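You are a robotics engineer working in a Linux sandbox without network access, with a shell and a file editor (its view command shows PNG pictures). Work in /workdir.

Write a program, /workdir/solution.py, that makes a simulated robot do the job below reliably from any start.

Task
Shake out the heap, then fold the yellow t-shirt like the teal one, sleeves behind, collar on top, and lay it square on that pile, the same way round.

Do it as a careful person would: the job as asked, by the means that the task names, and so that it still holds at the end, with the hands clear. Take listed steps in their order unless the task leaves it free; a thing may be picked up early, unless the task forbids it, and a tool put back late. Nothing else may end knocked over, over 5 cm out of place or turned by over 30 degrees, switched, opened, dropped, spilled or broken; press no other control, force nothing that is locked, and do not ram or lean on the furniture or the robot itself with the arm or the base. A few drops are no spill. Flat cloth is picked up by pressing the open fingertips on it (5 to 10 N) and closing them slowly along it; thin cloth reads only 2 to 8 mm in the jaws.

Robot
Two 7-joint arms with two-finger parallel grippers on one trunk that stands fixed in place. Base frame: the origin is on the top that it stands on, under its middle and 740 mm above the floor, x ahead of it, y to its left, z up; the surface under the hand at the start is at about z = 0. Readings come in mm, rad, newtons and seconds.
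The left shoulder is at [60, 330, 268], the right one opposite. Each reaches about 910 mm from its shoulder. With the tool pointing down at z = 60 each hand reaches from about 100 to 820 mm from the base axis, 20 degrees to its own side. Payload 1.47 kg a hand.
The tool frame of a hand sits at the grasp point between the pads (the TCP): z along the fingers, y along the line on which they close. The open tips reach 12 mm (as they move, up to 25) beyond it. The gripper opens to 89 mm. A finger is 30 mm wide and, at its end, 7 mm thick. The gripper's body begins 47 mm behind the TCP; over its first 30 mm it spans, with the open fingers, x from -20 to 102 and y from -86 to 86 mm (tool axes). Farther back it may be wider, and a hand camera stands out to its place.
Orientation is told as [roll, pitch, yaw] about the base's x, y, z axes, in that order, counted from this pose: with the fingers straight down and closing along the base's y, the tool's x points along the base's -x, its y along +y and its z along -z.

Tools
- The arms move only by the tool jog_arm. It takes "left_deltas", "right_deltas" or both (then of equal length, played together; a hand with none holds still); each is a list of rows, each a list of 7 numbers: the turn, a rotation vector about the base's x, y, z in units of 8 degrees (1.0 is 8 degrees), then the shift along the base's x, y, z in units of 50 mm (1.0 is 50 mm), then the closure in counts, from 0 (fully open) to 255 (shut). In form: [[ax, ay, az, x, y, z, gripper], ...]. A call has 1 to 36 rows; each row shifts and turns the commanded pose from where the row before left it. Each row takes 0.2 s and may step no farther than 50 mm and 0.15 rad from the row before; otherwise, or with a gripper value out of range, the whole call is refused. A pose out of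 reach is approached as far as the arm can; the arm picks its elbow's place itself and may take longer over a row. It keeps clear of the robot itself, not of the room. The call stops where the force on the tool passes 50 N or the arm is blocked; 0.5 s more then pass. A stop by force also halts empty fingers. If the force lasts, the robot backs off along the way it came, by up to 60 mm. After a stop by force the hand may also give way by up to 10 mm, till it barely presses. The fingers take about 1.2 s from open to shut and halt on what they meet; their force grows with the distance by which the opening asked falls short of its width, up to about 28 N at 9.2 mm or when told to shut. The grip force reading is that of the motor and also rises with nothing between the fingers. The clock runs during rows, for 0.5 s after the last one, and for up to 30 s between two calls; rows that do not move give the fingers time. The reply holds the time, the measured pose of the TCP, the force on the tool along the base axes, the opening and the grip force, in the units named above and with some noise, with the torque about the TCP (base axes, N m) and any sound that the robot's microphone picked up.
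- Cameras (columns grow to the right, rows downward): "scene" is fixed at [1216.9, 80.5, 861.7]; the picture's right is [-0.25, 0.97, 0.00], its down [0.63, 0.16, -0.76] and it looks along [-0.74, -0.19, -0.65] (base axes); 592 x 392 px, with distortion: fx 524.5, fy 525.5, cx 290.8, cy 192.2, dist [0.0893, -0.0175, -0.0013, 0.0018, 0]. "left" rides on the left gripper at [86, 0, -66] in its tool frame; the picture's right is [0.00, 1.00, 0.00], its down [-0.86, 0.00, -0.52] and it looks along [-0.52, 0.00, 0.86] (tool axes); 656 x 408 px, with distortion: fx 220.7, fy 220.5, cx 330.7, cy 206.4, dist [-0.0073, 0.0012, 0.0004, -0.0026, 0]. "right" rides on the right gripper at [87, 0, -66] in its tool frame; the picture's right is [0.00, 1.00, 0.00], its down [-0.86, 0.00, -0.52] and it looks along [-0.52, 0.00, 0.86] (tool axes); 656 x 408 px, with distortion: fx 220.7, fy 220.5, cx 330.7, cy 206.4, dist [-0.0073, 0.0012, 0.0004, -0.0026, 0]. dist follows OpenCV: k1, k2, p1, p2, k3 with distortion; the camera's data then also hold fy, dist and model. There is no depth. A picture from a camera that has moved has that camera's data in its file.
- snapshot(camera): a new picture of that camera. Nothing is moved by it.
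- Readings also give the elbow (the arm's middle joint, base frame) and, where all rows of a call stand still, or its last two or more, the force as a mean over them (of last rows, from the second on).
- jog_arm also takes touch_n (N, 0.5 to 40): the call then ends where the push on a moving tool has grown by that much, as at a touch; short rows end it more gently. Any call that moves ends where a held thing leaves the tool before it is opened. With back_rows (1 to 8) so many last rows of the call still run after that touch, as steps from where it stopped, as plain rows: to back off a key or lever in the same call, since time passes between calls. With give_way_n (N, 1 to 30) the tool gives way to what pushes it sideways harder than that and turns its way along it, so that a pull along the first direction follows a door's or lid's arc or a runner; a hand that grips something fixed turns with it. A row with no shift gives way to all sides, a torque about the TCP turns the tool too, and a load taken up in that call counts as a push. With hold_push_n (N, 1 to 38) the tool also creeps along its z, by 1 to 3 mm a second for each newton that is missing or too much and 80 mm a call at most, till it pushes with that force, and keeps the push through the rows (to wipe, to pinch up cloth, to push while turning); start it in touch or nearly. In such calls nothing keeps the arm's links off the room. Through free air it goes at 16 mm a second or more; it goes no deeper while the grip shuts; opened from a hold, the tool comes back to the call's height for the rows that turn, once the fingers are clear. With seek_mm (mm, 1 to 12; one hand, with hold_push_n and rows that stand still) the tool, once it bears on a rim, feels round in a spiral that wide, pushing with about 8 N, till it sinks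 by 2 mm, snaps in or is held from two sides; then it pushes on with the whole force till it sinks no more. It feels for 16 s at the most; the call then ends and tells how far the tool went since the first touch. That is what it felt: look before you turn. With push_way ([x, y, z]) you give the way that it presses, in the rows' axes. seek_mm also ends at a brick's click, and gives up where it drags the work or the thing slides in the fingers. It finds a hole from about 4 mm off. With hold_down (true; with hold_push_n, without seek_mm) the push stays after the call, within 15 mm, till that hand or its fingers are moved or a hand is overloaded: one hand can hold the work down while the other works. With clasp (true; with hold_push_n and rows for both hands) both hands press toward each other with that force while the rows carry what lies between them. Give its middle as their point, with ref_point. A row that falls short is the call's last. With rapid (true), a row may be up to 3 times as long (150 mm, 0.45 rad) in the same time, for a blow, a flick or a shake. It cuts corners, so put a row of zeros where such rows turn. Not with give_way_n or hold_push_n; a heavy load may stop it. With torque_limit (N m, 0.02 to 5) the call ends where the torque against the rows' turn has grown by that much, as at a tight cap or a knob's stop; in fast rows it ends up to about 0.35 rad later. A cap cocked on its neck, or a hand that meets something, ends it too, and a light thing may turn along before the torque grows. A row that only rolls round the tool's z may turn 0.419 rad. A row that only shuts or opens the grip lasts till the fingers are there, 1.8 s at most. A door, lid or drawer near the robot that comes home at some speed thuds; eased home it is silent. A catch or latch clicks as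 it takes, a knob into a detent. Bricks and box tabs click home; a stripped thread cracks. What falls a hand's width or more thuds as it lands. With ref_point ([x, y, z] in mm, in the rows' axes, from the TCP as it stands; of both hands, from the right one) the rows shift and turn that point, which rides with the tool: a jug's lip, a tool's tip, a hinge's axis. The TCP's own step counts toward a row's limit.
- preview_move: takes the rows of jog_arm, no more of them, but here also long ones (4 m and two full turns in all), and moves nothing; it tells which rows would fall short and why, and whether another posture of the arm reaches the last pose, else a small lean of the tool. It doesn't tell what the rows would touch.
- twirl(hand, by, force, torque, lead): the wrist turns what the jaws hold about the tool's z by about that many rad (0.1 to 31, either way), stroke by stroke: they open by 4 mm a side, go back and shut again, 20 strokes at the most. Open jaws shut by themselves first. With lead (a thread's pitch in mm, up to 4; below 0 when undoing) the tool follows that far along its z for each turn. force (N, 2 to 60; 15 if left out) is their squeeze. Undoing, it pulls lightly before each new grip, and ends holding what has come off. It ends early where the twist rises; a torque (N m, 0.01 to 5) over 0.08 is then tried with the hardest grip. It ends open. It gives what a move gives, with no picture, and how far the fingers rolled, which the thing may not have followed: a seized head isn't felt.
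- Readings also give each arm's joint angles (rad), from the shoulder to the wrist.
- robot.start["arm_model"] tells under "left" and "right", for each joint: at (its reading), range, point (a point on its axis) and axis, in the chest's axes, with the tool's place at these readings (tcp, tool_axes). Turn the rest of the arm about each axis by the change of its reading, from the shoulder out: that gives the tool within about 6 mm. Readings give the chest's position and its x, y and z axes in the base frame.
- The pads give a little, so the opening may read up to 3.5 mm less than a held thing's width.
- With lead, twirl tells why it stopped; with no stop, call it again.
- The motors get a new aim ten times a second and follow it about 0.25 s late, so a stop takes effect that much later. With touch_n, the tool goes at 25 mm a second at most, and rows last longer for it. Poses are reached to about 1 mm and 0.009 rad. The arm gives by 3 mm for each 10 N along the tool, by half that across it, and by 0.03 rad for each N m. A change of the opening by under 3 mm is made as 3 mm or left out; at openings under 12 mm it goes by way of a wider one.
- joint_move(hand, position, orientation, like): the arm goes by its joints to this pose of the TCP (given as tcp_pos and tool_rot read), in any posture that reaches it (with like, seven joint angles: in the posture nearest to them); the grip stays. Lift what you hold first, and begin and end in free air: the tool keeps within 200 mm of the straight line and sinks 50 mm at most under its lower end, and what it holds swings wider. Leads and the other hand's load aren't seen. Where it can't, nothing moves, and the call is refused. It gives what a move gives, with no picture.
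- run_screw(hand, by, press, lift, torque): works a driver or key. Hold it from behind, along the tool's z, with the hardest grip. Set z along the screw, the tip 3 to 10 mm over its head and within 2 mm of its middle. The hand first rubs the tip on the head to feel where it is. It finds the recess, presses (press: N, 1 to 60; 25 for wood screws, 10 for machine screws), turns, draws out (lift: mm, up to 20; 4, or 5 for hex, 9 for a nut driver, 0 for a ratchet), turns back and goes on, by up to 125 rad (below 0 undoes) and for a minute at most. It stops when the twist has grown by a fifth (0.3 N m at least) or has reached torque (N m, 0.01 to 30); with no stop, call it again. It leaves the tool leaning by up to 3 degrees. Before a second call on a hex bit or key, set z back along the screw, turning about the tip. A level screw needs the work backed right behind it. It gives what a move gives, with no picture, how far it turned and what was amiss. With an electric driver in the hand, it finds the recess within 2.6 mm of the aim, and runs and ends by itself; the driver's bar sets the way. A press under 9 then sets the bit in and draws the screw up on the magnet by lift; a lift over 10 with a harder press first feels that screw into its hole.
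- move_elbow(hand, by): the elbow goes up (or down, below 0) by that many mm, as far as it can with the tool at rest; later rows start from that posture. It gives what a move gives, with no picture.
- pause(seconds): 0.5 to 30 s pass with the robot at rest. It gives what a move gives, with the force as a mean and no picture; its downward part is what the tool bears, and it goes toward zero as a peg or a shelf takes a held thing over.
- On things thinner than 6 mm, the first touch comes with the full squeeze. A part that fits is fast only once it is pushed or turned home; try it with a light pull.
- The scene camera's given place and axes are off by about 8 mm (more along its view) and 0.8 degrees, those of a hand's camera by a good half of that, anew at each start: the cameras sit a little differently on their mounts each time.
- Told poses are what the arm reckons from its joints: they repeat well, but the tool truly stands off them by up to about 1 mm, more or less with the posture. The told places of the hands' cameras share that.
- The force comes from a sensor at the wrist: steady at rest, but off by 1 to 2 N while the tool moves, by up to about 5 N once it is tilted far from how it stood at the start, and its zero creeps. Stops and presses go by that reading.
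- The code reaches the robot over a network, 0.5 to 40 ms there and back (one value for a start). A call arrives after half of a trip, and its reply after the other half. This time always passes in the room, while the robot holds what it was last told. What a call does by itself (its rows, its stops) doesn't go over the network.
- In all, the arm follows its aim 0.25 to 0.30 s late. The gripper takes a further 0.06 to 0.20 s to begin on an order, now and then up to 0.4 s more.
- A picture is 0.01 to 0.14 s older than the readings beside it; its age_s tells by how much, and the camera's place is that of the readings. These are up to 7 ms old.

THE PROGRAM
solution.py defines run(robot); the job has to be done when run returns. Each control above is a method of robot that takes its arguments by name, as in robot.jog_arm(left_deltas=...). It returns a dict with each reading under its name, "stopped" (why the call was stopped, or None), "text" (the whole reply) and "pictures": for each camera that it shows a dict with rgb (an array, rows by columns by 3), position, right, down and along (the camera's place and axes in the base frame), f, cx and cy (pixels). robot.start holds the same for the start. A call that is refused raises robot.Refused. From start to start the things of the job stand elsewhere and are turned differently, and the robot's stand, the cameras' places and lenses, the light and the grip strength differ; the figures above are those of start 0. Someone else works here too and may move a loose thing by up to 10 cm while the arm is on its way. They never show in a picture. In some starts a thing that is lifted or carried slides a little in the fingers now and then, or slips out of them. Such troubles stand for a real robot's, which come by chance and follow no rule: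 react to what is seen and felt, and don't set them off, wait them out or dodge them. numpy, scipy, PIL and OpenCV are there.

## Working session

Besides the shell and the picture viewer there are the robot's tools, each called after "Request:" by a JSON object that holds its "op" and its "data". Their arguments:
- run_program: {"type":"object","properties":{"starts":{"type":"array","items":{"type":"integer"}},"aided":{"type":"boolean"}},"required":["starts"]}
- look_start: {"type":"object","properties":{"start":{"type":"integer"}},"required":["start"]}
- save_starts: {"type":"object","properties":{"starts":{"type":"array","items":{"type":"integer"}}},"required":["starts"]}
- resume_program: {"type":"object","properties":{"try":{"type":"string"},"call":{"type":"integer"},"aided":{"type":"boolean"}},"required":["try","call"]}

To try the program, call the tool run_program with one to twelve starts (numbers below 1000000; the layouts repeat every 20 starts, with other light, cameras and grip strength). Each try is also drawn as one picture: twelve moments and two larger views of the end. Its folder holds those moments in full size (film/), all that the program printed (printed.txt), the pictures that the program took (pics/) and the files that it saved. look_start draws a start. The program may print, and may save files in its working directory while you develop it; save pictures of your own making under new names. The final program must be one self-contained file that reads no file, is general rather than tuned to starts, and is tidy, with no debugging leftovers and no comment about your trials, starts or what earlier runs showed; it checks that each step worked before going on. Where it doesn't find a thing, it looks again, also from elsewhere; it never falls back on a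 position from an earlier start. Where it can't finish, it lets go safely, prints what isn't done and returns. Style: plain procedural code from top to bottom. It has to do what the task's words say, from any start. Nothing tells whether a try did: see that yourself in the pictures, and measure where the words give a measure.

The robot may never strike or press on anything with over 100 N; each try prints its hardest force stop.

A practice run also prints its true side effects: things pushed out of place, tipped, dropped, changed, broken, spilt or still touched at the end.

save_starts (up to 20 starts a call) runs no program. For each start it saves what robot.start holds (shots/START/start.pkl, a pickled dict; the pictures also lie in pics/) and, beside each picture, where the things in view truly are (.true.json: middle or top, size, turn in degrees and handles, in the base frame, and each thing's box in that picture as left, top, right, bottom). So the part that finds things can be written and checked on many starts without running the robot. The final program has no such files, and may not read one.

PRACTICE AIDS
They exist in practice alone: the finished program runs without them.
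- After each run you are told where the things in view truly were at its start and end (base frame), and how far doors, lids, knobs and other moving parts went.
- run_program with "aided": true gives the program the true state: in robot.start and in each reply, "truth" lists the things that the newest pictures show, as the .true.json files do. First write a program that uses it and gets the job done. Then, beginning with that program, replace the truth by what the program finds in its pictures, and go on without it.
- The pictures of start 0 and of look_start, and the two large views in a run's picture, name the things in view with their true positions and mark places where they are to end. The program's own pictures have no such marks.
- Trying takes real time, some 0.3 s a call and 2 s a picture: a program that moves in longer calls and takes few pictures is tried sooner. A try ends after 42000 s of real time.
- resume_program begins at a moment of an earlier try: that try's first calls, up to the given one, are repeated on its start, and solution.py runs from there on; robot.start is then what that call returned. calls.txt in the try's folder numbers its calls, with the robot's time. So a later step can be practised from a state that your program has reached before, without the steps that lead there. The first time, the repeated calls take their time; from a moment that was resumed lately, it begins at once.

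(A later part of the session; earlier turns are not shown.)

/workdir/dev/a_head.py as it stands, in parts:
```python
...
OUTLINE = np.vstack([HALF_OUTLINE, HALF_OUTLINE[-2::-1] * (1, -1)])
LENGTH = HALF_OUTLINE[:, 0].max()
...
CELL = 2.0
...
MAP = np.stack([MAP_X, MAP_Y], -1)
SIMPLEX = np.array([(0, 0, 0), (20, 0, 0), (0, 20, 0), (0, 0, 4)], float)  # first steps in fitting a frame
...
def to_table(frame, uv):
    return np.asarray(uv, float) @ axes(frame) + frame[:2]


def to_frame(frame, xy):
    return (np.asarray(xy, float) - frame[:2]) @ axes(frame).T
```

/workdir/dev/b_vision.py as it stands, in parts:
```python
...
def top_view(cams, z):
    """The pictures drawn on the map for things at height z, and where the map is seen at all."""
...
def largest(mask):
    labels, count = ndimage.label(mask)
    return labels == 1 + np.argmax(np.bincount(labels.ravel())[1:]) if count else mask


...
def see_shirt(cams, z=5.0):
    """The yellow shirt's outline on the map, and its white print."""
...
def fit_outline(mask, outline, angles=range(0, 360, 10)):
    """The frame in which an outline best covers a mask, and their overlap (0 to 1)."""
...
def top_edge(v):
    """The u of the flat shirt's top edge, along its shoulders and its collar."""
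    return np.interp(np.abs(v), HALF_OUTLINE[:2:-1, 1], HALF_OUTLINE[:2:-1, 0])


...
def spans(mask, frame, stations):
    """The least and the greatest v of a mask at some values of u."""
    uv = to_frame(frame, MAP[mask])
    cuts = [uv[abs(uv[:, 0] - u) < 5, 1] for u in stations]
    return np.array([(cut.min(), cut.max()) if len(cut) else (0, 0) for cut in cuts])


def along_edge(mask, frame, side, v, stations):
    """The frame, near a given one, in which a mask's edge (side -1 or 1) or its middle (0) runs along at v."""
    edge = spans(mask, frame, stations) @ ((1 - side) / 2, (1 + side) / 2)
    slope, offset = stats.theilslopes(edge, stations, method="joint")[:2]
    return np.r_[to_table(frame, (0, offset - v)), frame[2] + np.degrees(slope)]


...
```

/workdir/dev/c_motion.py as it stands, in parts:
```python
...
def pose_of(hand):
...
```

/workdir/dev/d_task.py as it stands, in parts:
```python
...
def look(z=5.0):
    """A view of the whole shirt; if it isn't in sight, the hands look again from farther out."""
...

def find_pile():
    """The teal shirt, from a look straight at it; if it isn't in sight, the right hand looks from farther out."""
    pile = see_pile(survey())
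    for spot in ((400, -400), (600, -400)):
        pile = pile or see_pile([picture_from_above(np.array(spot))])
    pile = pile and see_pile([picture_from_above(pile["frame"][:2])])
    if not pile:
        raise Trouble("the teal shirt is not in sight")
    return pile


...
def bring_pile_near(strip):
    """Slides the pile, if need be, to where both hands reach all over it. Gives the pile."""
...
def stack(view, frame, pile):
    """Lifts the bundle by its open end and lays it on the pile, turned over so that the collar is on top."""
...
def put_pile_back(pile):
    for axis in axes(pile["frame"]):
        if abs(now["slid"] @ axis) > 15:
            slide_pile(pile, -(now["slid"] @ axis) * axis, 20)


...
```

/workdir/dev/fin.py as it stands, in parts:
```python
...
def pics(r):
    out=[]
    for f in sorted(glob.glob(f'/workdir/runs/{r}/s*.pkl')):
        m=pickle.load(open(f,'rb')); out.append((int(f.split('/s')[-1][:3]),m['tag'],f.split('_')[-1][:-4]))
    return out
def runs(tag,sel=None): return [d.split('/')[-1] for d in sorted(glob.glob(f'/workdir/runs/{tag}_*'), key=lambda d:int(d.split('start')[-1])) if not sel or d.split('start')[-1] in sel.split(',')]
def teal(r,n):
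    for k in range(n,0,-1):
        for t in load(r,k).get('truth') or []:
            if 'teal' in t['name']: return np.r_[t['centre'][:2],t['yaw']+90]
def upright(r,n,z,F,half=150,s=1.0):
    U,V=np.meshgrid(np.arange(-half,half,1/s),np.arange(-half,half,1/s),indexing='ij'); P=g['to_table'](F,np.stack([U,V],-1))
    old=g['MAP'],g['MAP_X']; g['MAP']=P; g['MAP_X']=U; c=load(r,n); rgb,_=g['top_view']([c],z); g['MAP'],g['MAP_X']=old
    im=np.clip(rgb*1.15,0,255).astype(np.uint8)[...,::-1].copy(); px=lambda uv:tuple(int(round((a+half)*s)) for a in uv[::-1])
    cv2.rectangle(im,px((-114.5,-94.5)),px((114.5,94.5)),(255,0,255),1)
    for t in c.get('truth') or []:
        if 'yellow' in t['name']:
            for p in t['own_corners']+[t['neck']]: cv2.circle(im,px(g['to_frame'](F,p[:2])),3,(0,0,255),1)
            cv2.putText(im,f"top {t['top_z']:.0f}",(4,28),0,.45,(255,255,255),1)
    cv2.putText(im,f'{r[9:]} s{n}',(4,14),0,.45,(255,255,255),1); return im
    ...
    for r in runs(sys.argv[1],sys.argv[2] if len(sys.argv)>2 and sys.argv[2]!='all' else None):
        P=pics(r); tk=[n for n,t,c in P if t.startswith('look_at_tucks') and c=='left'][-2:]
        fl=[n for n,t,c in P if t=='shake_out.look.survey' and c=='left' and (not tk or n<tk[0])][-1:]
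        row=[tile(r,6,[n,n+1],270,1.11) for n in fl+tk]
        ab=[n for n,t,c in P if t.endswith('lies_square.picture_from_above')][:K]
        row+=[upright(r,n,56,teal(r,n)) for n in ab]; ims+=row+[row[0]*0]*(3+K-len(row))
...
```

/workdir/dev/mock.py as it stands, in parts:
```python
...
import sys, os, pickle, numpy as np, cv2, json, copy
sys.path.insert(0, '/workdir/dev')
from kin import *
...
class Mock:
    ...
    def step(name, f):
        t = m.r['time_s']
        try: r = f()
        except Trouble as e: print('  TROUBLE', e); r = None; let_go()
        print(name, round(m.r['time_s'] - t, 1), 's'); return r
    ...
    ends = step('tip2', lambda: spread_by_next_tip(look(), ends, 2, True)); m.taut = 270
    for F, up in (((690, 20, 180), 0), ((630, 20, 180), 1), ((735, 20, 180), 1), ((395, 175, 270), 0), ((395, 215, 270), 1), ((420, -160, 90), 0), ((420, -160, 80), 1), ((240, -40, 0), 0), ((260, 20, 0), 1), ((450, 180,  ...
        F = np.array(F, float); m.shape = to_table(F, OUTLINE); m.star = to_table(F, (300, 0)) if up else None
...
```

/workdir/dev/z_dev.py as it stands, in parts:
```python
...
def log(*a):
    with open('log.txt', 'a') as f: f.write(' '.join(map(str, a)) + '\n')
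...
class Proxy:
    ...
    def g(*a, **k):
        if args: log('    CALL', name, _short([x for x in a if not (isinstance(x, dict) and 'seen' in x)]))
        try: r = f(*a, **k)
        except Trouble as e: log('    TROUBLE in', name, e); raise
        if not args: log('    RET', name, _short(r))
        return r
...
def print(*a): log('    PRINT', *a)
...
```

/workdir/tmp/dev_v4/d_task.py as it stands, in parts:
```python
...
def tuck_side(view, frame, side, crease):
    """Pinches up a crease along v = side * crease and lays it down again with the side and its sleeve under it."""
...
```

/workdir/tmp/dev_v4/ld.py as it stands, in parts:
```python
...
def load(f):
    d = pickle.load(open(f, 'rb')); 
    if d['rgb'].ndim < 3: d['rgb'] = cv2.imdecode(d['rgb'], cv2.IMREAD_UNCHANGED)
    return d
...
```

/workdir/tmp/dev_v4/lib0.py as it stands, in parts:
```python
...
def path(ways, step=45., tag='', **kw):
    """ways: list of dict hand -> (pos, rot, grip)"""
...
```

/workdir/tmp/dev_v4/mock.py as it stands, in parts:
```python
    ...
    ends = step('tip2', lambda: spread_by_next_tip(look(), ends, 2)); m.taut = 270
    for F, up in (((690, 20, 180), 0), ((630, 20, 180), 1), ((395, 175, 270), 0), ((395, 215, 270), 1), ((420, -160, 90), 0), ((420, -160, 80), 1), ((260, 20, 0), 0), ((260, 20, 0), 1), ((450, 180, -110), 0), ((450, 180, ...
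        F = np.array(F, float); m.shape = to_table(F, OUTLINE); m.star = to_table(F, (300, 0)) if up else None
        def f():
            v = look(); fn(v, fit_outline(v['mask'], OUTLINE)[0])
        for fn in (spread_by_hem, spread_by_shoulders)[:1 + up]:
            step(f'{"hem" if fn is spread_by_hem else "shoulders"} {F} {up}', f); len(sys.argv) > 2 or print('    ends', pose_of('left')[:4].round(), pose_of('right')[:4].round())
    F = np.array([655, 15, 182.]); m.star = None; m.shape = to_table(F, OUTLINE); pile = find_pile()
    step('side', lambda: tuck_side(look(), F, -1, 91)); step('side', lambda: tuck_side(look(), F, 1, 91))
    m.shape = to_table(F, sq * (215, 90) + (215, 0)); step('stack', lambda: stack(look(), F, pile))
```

View /workdir/tmp/m0.png

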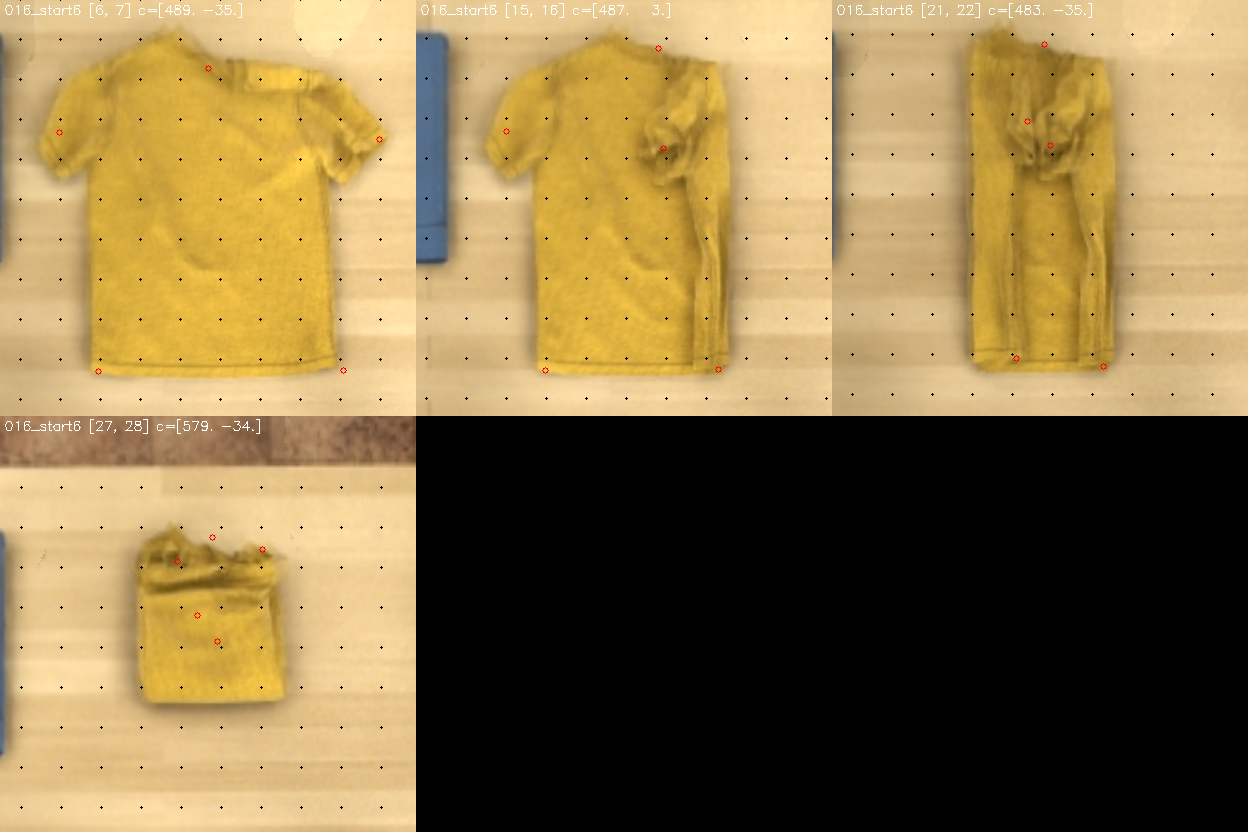

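View /workdir/tmp/m1.png

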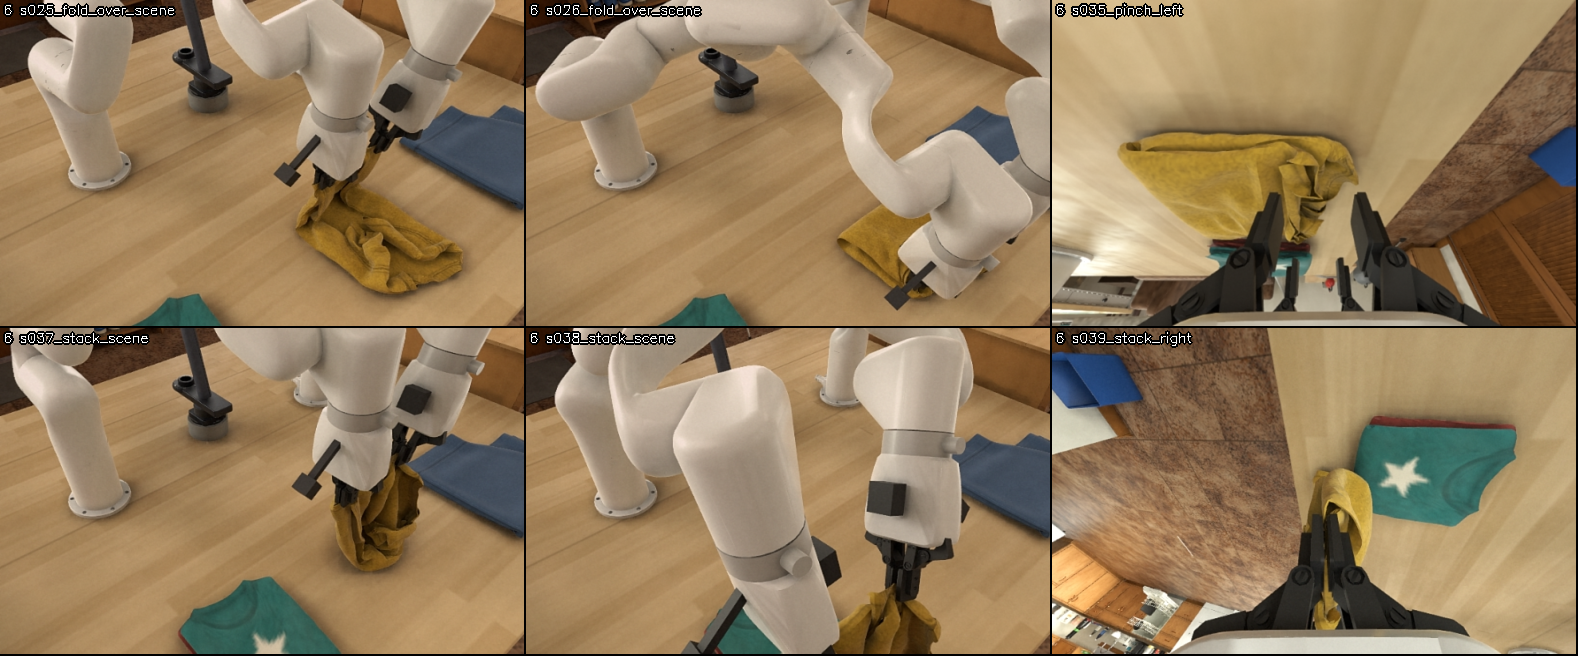

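```bash
cd /workdir; mkdir -p keep/v16; cp dev/a_head.py dev/c_motion.py dev/d_task.py dev/mock.py keep/v16/; cp keep/v15/*.py dev/; python - <<'E'
s=open('/workdir/dev/mock.py').read()
a=s.index("    for F, up in (((690"); 
s=s[:a]+'''    for F, up in (((690, 20, 180), 0), ((630, 20, 180), 1), ((395, 175, 270), 0), ((395, 215, 270), 1), ((420, -160, 90), 0), ((420, -160, 80), 1), ((260, 20, 0), 0), ((260, 20, 0), 1), ((450, 180, -110), 0), ((450, 180, -110), 1)):
        F = np.array(F, float); m.shape = to_table(F, OUTLINE); m.star = to_table(F, (300, 0)) if up else None
        def f():
            v = look(); return fn(v, fit_outline(v['mask'], OUTLINE)[0])
        for fn in (spread_by_hem, spread_by_shoulders)[:1 + up]:
            r = step(f'{"hem" if fn is spread_by_hem else "shoulders"} {F} {up}', f); len(sys.argv) > 2 or print('    ends', r and np.round(r).tolist())
    F = np.array([655, 15, 182.]); m.star = to_table(F, (300, 0)); m.shape = to_table(F, OUTLINE); pile = find_pile()
    step('side', lambda: tuck_side(look(), F, -1, 91)); step('side', lambda: tuck_side(look(), F, 1, 91))
    m.shape = to_table(F, sq * (215, 90) + (215, 0)); v = look(); teal = [t for t in m.things if 'teal' in t['name']][0]
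    def slide(p, s, lean, f=g['slide_pile']): f(p, s, lean); teal['centre'][0] += s[0]; teal['centre'][1] += s[1]; print('    slid', s.round(), pose_of('right').round())
    g['slide_pile'] = slide
    pile = step('near', lambda: bring_pile_near(v)); step('stack', lambda: stack(v, F, pile))
    m.shape = to_table(pile['frame'], np.array([(-110, -88), (100, -115), (100, 112), (-110, 88)])); m.z = 56; m.star = pile['frame'][:2]
    print(step('check', lambda: g['tidy_edges'](pile))); step('back', lambda: put_pile_back(pile)); g['D']['teal'] = teal; g['inspect']()
'''
open('/workdir/dev/mock.py','w').write(s)
E
cat > dev/m2.py <<'E'
"""m2.py TAG: edges (left,right) from the star's line, at some stations, for the flat shirt, the tucks and the stack"""
import sys; sys.path.insert(0,'/workdir/dev')
from fin import *
globals().update({k:v for k,v in g.items() if k not in ('load',)})
np.set_printoptions(suppress=True,precision=0,linewidth=220)
def yel(r,n):
    for t in load(r,n).get('truth') or []:
        if 'yellow' in t['name']: return t
def f(a): return ' '.join(f'{int(round(x)):4d}' for x in np.ravel(a))
for r in runs(sys.argv[1],sys.argv[2] if len(sys.argv)>2 and sys.argv[2]!='all' else None):
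    P=pics(r); tk=[n for n,t,c in P if t.startswith('look_at_tucks') and c=='left'][-2:]
    fl=[n for n,t,c in P if t=='shake_out.look.survey' and c=='left' and (not tk or n<tk[0])][-1:]
    print(r); F=None
    for n in fl+tk:
        v=see_shirt([load(r,n),load(r,n+1)],5 if F is None else 8); t=yel(r,n+1)
        if F is None: F=fit_outline(v['mask'],OUTLINE)[0]; F=along_edge(v['mask'],F,0,0,np.arange(30,221,10))
        star=to_frame(F,MAP[largest(v['print'])].mean(0)); s=spans(v['mask'],F,[25,110,200,290,370]); uv=to_frame(F,MAP[v['mask']])
        print('  L',f(-s[:,0]),' R',f(s[:,1]),' star',f(star),'neck',f(to_frame(F,t['neck'][:2])),'hemv',f([to_frame(F,p[:2])[1] for p in t['own_corners'][:2]]),'u',f([uv[:,0].min(),uv[:,0].max()]),'top',t['top_z'])
    for n in [n for n,t,c in P if t.endswith('.picture_from_above') and 'find_pile' not in t][:int(sys.argv[3]) if len(sys.argv)>3 else 3]:
        F=teal(r,n); v=see_shirt([load(r,n)],56); t=yel(r,n); s=spans(v['mask'],F,[-85,-40,0,40,70,90]); uv=to_frame(F,MAP[v['mask']])
        print('  l',f(-s[:,0]),' r',f(s[:,1]),'max',f([-uv[:,1].min(),uv[:,1].max()]),'u',f([uv[:,0].min(),uv[:,0].max()]),'neck',f(to_frame(F,t['neck'][:2])),'top',t['top_z'])
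E
python dev/m2.py 015
```

```text
015_start0
  L  153  154  155  168  147  R  155  154  155  216  185  star  299   -4 neck  394   -5 hemv  137 -144 u   -9  422 top 26.0
  L   93   88   85   88   95  R  155  150  149  208  177  star  300  -10 neck  411  -11 hemv  136  -42 u   -2  428 top 25.0
  L   89   86   87   88   93  R  101   94   89   88   95  star  302  -10 neck  415  -13 hemv   63  -35 u   -2  432 top 29.0
  l   88   96  103  111  113  114  r   83   88  100  106  111  107 max  114  111 u -105  124 neck  106  -14 top 80.0
  l   88   95  101  104  103  101  r   84   88   99  102  106  103 max  104  106 u -105  126 neck  109  -13 top 81.0
  l   90   94   97   96   93   90  r   86   88   96   98   98   94 max   97   98 u -105  126 neck  111   -9 top 85.0
015_start2
  L  157  156  157  228  179  R  154  156  157  216  189  star  300   -5 neck  416   -5 hemv  150 -153 u   -2  426 top 21.0
  L   96   90   87   88   97  R  152  150  151  208  183  star  298  -10 neck  416  -10 hemv  147  -44 u    3  429 top 23.0
  L   89   88   85   84   91  R   98   96   93   88   91  star  297   -7 neck  423   -9 hemv   60  -29 u    2  431 top 29.0
  l   94  100  107  111  115  103  r   78   81   92   97   98   82 max  115   98 u -111  110 neck  101   -9 top 79.0
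  l   96   99  104  103  105   95  r   79   81   88   91   94   76 max  105   94 u -110  110 neck  101   -8 top 82.0
  l   96   98  100   95   99   89  r   79   79   85   84   86   70 max  100   86 u -109  109 neck  101   -8 top 84.0
015_start3
  L  156  156  160  248  192  R  152  156  158  160  166  star  288   -9 neck  410   -8 hemv  150 -144 u   -5  423 top 20.0
  L   96   86   84   88   96  R  152  152  152  152  160  star  288  -11 neck  413  -16 hemv  149  -46 u   -9  427 top 26.0
  L   92   86   86   88   90  R   96   90   80   80   92  star  292  -12 neck  420   -9 hemv   53  -46 u  -11  433 top 31.0
  l   80   94  105  116  121  121  r   80   91  102  111  114  111 max  122  115 u -111  124 neck  107    2 top 77.0
  l   83   94  103  110  115  117  r   80   91  100  106  111  105 max  118  111 u -111  123 neck  108    4 top 77.0
  l   85   94   99  105  111  109  r   82   89   95   91   99   93 max  112   99 u -111  121 neck  108    5 top 80.0
015_start5
  L  155  155  157  179  150  R  155  155  157  219  190  star  299    0 neck  411   -7 hemv  147 -148 u   -7  425 top 31.0
  L   99   93   87   89   96  R  149  149  153  215  190  star  298   -3 neck  413  -11 hemv  140  -49 u   -2  430 top 25.0
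  L   95   89   89   87   88  R  101   99   97   97  106  star  300   -1 neck  420   -2 hemv   61  -49 u   -2  437 top 28.0
  l   93  103  109  117  121  121  r   87   95  102  109  116  105 max  122  116 u -103  125 neck  106  -10 top 75.0
  l   94  102  107  108  111  113  r   89   95  102  105  110  100 max  113  110 u -103  125 neck  107   -9 top 75.0
  l   97  101  100   93   93   95  r   90   93   95   90   92   98 max  102   98 u -101  122 neck  108   -8 top 80.0
015_start6
  L  155  154  155  218  187  R  152  153  156  221  181  star  297    8 neck  416   14 hemv  161 -141 u    1  424 top 22.0
  L   99   96   95   90   97  R  148  147  148  217  173  star  293    4 neck  417    9 hemv  156  -53 u    1  429 top 22.0
  L  101   96   91   88   89  R   74   70   71   72   81  star  293    0 neck  421   12 hemv   10  -51 u   -3  433 top 28.0
  l   91   98  103  110  111  105  r   70   79   88   96   98   87 max  112   98 u -120  104 neck   95   13 top 77.0
  l   89   98  101  105  105  103  r   72   79   88   90   90   85 max  106   92 u -119  106 neck   95   13 top 77.0
  l   89   96   98   98   97   95  r   72   79   81   82   80   75 max   99   82 u -119  104 neck   93   12 top 79.0
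015_start7
  L  142  148  146  217  153  R  149  148  152  204  183  star  302   -4 neck  415  -22 hemv  140 -128 u  -12  428 top 33.0
  L   88   78   74   78   87  R  147  146  148  202  187  star  301   -5 neck  417  -21 hemv  136  -77 u    0  434 top 28.0
  L   82   78   74   76   83  R  125  116  104  100  111  star  303   -3 neck  421  -16 hemv  104  -68 u   -1  438 top 31.0
  l   90   93   99  104  106  105  r   81   91   98  101  101   92 max  107  101 u -104  114 neck  101  -28 top 83.0
  l   91   93   97   98  100  101  r   81   91   97   96   93   88 max  101   97 u -104  117 neck  102  -26 top 84.0
  l   93   91   94   94   94   97  r   83   89   92   97   91   80 max   98   97 u -102  119 neck  105  -20 top 87.0
015_start9
  L  159  159  160  219  185  R  159  159  160  231  187  star  297   -7 neck  416   -7 hemv  150 -143 u   -4  430 top 25.0
  L   91   87   88   93   97  R  157  153  152  215  185  star  299  -12 neck  422  -17 hemv  149  -40 u   -4  434 top 20.0
  L   91   89   88   91   95  R   97   87   82   79   87  star  297  -16 neck  423  -13 hemv   46  -36 u   -4  436 top 30.0
  l   79   88   95   98   99   86  r   90  100  110  119  120   85 max   99  121 u -126  102 neck   89  -10 top 76.0
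  l   80   87   94   93   93   80  r   90  100  108  116  117   89 max   94  119 u -127  102 neck   89  -10 top 77.0
  l   79   86   90   85   86   72  r   92  100  105  107  111   81 max   90  113 u -127  101 neck   91  -10 top 79.0
015_start10
  L  153  154  160  205  172  R  149  156  157  191  164  star  306   -1 neck  411   -7 hemv  158 -143 u   -3  428 top 30.0
  L  101   96   88   91  108  R  149  152  151  183  164  star  306   -9 neck  417  -22 hemv  157  -59 u    5  438 top 31.0
  L  101   98   90   91  104  R   93   84   81   77   90  star  309  -15 neck  424  -17 hemv   58  -58 u   10  442 top 31.0
  l  102  114  124  134  128  108  r   77   86   97  100   93   78 max  134  100 u -122  100 neck   89  -22 top 84.0
  l  101  114  121  124  123  108  r   81   86   91   92   91   67 max  132   93 u -122   99 neck   90  -24 top 84.0
  l  102  115  123  129  119  104  r   84   84   84   81   82   67 max  131   85 u -120  101 neck   94  -24 top 85.0
015_start13
  L  154  154  148  244  178  R  159  155  151  172  147  star  298  -20 neck  416  -33 hemv  153 -157 u    0  426 top 24.0
  L   98   86   80   86   90  R  153  149  143  168  141  star  292  -23 neck  413  -40 hemv  147  -38 u    3  426 top 28.0
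  L   92   84   82   82   82  R  114  111  100   94  103  star  296  -15 neck  419  -28 hemv   89  -34 u    3  432 top 34.0
  l   80   94  101  107  109  109  r   93  102  108  116  114   97 max  109  117 u -124  116 neck   93  -30 top 83.0
  l   82   94   96   97   97   92  r   93  100  108  111  106   93 max   97  111 u -126  116 neck   93  -28 top 83.0
  l   86   92   89   78   79   75  r   94  101  110  111  106   89 max   92  112 u -127  117 neck   86  -26 top 87.0
015_start16
  L  156  160  162  227  184  R  156  160  161  237  189  star  301    4 neck  424    1 hemv  154 -143 u  -11  437 top 29.0
  L  100   98   98   95   97  R  154  158  159  233  187  star  300    2 neck  425    0 hemv  152  -46 u   -5  441 top 24.0
  L   98   96   92   87   89  R   90   94   93   89   95  star  301    7 neck  429    9 hemv   34  -46 u   -8  445 top 26.0
  l   84   92   99  101   98   62  r   92   97  104  109  109   96 max  101  110 u -121  111 neck   92    0 top 83.0
  l   84   92   95   90   94   58  r   92   97  104  105  104   96 max   95  107 u -120  111 neck   93    0 top 85.0
  l   85   90   90   79   82   46  r   93   96   99   93   95   90 max   90   99 u -120  112 neck   95   -3 top 89.0
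015_start17
  L  158  161  160  235  179  R  156  159  160  217  193  star  293    0 neck  418   -8 hemv  160 -140 u   -3  428 top 25.0
  L   96   95   94   93   96  R  152  153  154  211  189  star  290   -8 neck  421  -15 hemv  156  -40 u  -12  430 top 26.0
  L   92   85   82   83   86  R   78   77   74   73   82  star  291  -13 neck  420  -13 hemv   23  -36 u  -10  430 top 31.0
  l   83   87   92   95   96   92  r   77   82   93   95   94   78 max   96   96 u -114  101 neck   96  -15 top 81.0
  l   83   87   92   93   95   92  r   77   81   91   91   88   78 max   95   92 u -114  102 neck   96  -15 top 82.0
  l   84   86   90   90   89   86  r   77   80   87   85   82   72 max   91   88 u -113  101 neck   95  -14 top 81.0
015_start19
  L  155  157  157  229  185  R  155  155  157  215  187  star  300    4 neck  388    5 hemv  154 -145 u   -5  421 top 24.0
  L   99   97   95   97  101  R  151  153  151  205  183  star  302   -2 neck  415   -3 hemv  154  -53 u    3  433 top 26.0
  L   91   95   95   91   91  R  101   97   89   85   93  star  307    3 neck  420    6 hemv   59  -47 u    5  441 top 27.0
  l   92  100  103  107  109  108  r   85   91  100  107  110  107 max  109  110 u -108  122 neck  103    3 top 79.0
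  l   93  101  102  103  104  101  r   85   89  100  102  103   97 max  104  104 u -107  122 neck  103    2 top 79.0
  l   95  101  100   98   96   95  r   85   87   94   90   92   85 max  101   94 u -107  121 neck  104    2 top 79.0
```

```bash
cd /workdir; cat > tmp/t2.py <<'E'
import sys; sys.path.insert(0,'/workdir/dev')
from fin import *
globals().update({k:v for k,v in g.items() if k not in ('load',)})
def yel(r,n):
    for t in load(r,n).get('truth') or []:
        if 'yellow' in t['name']: return t
def collar(mask, frame, reach):
    depth = CELL * (ndimage.distance_transform_edt(mask) - ndimage.distance_transform_edt(~mask))
    v = np.arange(-reach, reach+1, 5)
    edge = np.c_[top_edge(v) - LENGTH, v]
    def miss(neck):
        gaps = ndimage.map_coordinates(depth, ((to_table(neck, edge) - MAP[0, 0]) / CELL).T, order=1, cval=-50)
        return np.sqrt(np.mean(gaps ** 2))
    guess = np.r_[to_table(frame, (LENGTH, 0)), frame[2]]
    neck = optimize.minimize(lambda n: miss(n) + 0.03 * np.linalg.norm((n - guess) * (1, 1, 2)), guess, method="Nelder-Mead", options={"initial_simplex": guess + SIMPLEX, "xatol": 0.2}).x
    return neck, miss(neck)
def creased(cams,z,v,F,lo,hi):
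    rgb,seen=top_view(cams,z); L=np.log(rgb[...,:2].sum(2)+1)
    uv=to_frame(F,MAP)
    ok=ndimage.binary_erosion(v['mask'],iterations=8)&~ndimage.binary_dilation(v['print'],iterations=7)&(uv[...,0]>lo)&(uv[...,0]<hi)
    d=ndimage.gaussian_filter(L,1.5)-ndimage.gaussian_filter(L*ok,8)/np.maximum(ndimage.gaussian_filter(ok*1.,8),1e-6)
    gm=ndimage.gaussian_gradient_magnitude(L,1.2)
    return '%3d %3d'%(1000*np.percentile(gm[ok],97),-1000*np.percentile(d[ok],1))
for r in runs('015'):
    P=pics(r); tk=[n for n,t,c in P if t.startswith('look_at_tucks') and c=='left'][-2:]
    fl=[n for n,t,c in P if t=='shake_out.look.survey' and c=='left' and (not tk or n<tk[0])][-1:]
    F=None; out=r[9:].ljust(3)
    for n in fl+tk:
        cams=[load(r,n),load(r,n+1)]; z=5 if F is None else 8; v=see_shirt(cams,z); t=yel(r,n+1)
        if F is None: F=fit_outline(v['mask'],OUTLINE)[0]; F=along_edge(v['mask'],F,0,0,np.arange(30,221,10))
        tv=to_frame(F,t['neck'][:2])[1]; out+=f' | {tv:4.0f}'
        for reach in ((155,80) if n==fl[0] else (80,)):
            nk,m=collar(v['mask'],F,reach); out+=f' {to_frame(F,nk[:2])[1]-tv:4.0f}/{m:3.1f}'
    out+=' strip '+creased(cams,8,v,F,170,350)
    for n in [n for n,t,c in P if t.endswith('lies_square.picture_from_above')][:3]:
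        c=[load(r,n)]; v=see_shirt(c,56); out+=' ; '+creased(c,56,v,teal(r,n),-200,35)
    print(out)
E
python tmp/t2.py; python dev/fin.py 015 6,9,13,16,17,19 3
```

```text
0   |   -5    4/7.9    5/4.8 |  -11   -0/2.4 |  -13    4/2.1 strip  29  82 ;  20  36 ;  20  39 ;  23  53
2   |   -5    0/2.1    0/2.2 |  -10    1/2.5 |   -9    6/2.9 strip  45 111 ;  26  61 ;  29  89 ;  36 122
3   |   -8   -1/2.4   -1/2.0 |  -16   -0/1.9 |   -9   -2/1.7 strip  29  90 ;  22  55 ;  23  53 ;  26  83
5   |   -7    3/3.4    2/2.1 |  -11    2/2.3 |   -2    2/2.0 strip  23  58 ;  24  60 ;  23  53 ;  37 109
6   |   14   -0/2.8   -2/2.0 |    9   -1/2.1 |   12   -4/2.6 strip  28  46 ;  26  64 ;  27  62 ;  30  95
7   |  -22   17/4.5    9/2.3 |  -21   11/3.0 |  -16   11/2.9 strip  40  99 ;  47 132 ;  48 128 ;  58 157
9   |   -7   -1/2.8    2/2.0 |  -17    4/2.3 |  -13    5/2.2 strip  24  76 ;  29  79 ;  28  72 ;  29  76
10  |   -7   -2/4.3   -2/2.5 |  -22   -1/2.5 |  -17   -0/2.4 strip  50 115 ;  60 176 ;  54 162 ;  55 168
13  |  -33    2/3.8   -3/2.2 |  -40   17/4.2 |  -28   15/3.8 strip  28  77 ;  31  67 ;  36  95 ;  51 168
16  |    1    2/3.1    5/2.1 |   -0    3/2.0 |    9    4/1.9 strip  22  56 ;  26  55 ;  26  57 ;  28  69
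17  |   -8    4/3.1    2/2.3 |  -15    3/2.3 |  -13    4/2.4 strip  25  72 ;  28  82 ;  27  84 ;  29  83
19  |    5  -12/9.9   -2/4.5 |   -3   -3/2.9 |    6   -5/2.5 strip  23  72 ;  20  44 ;  19  44 ;  24  93
```

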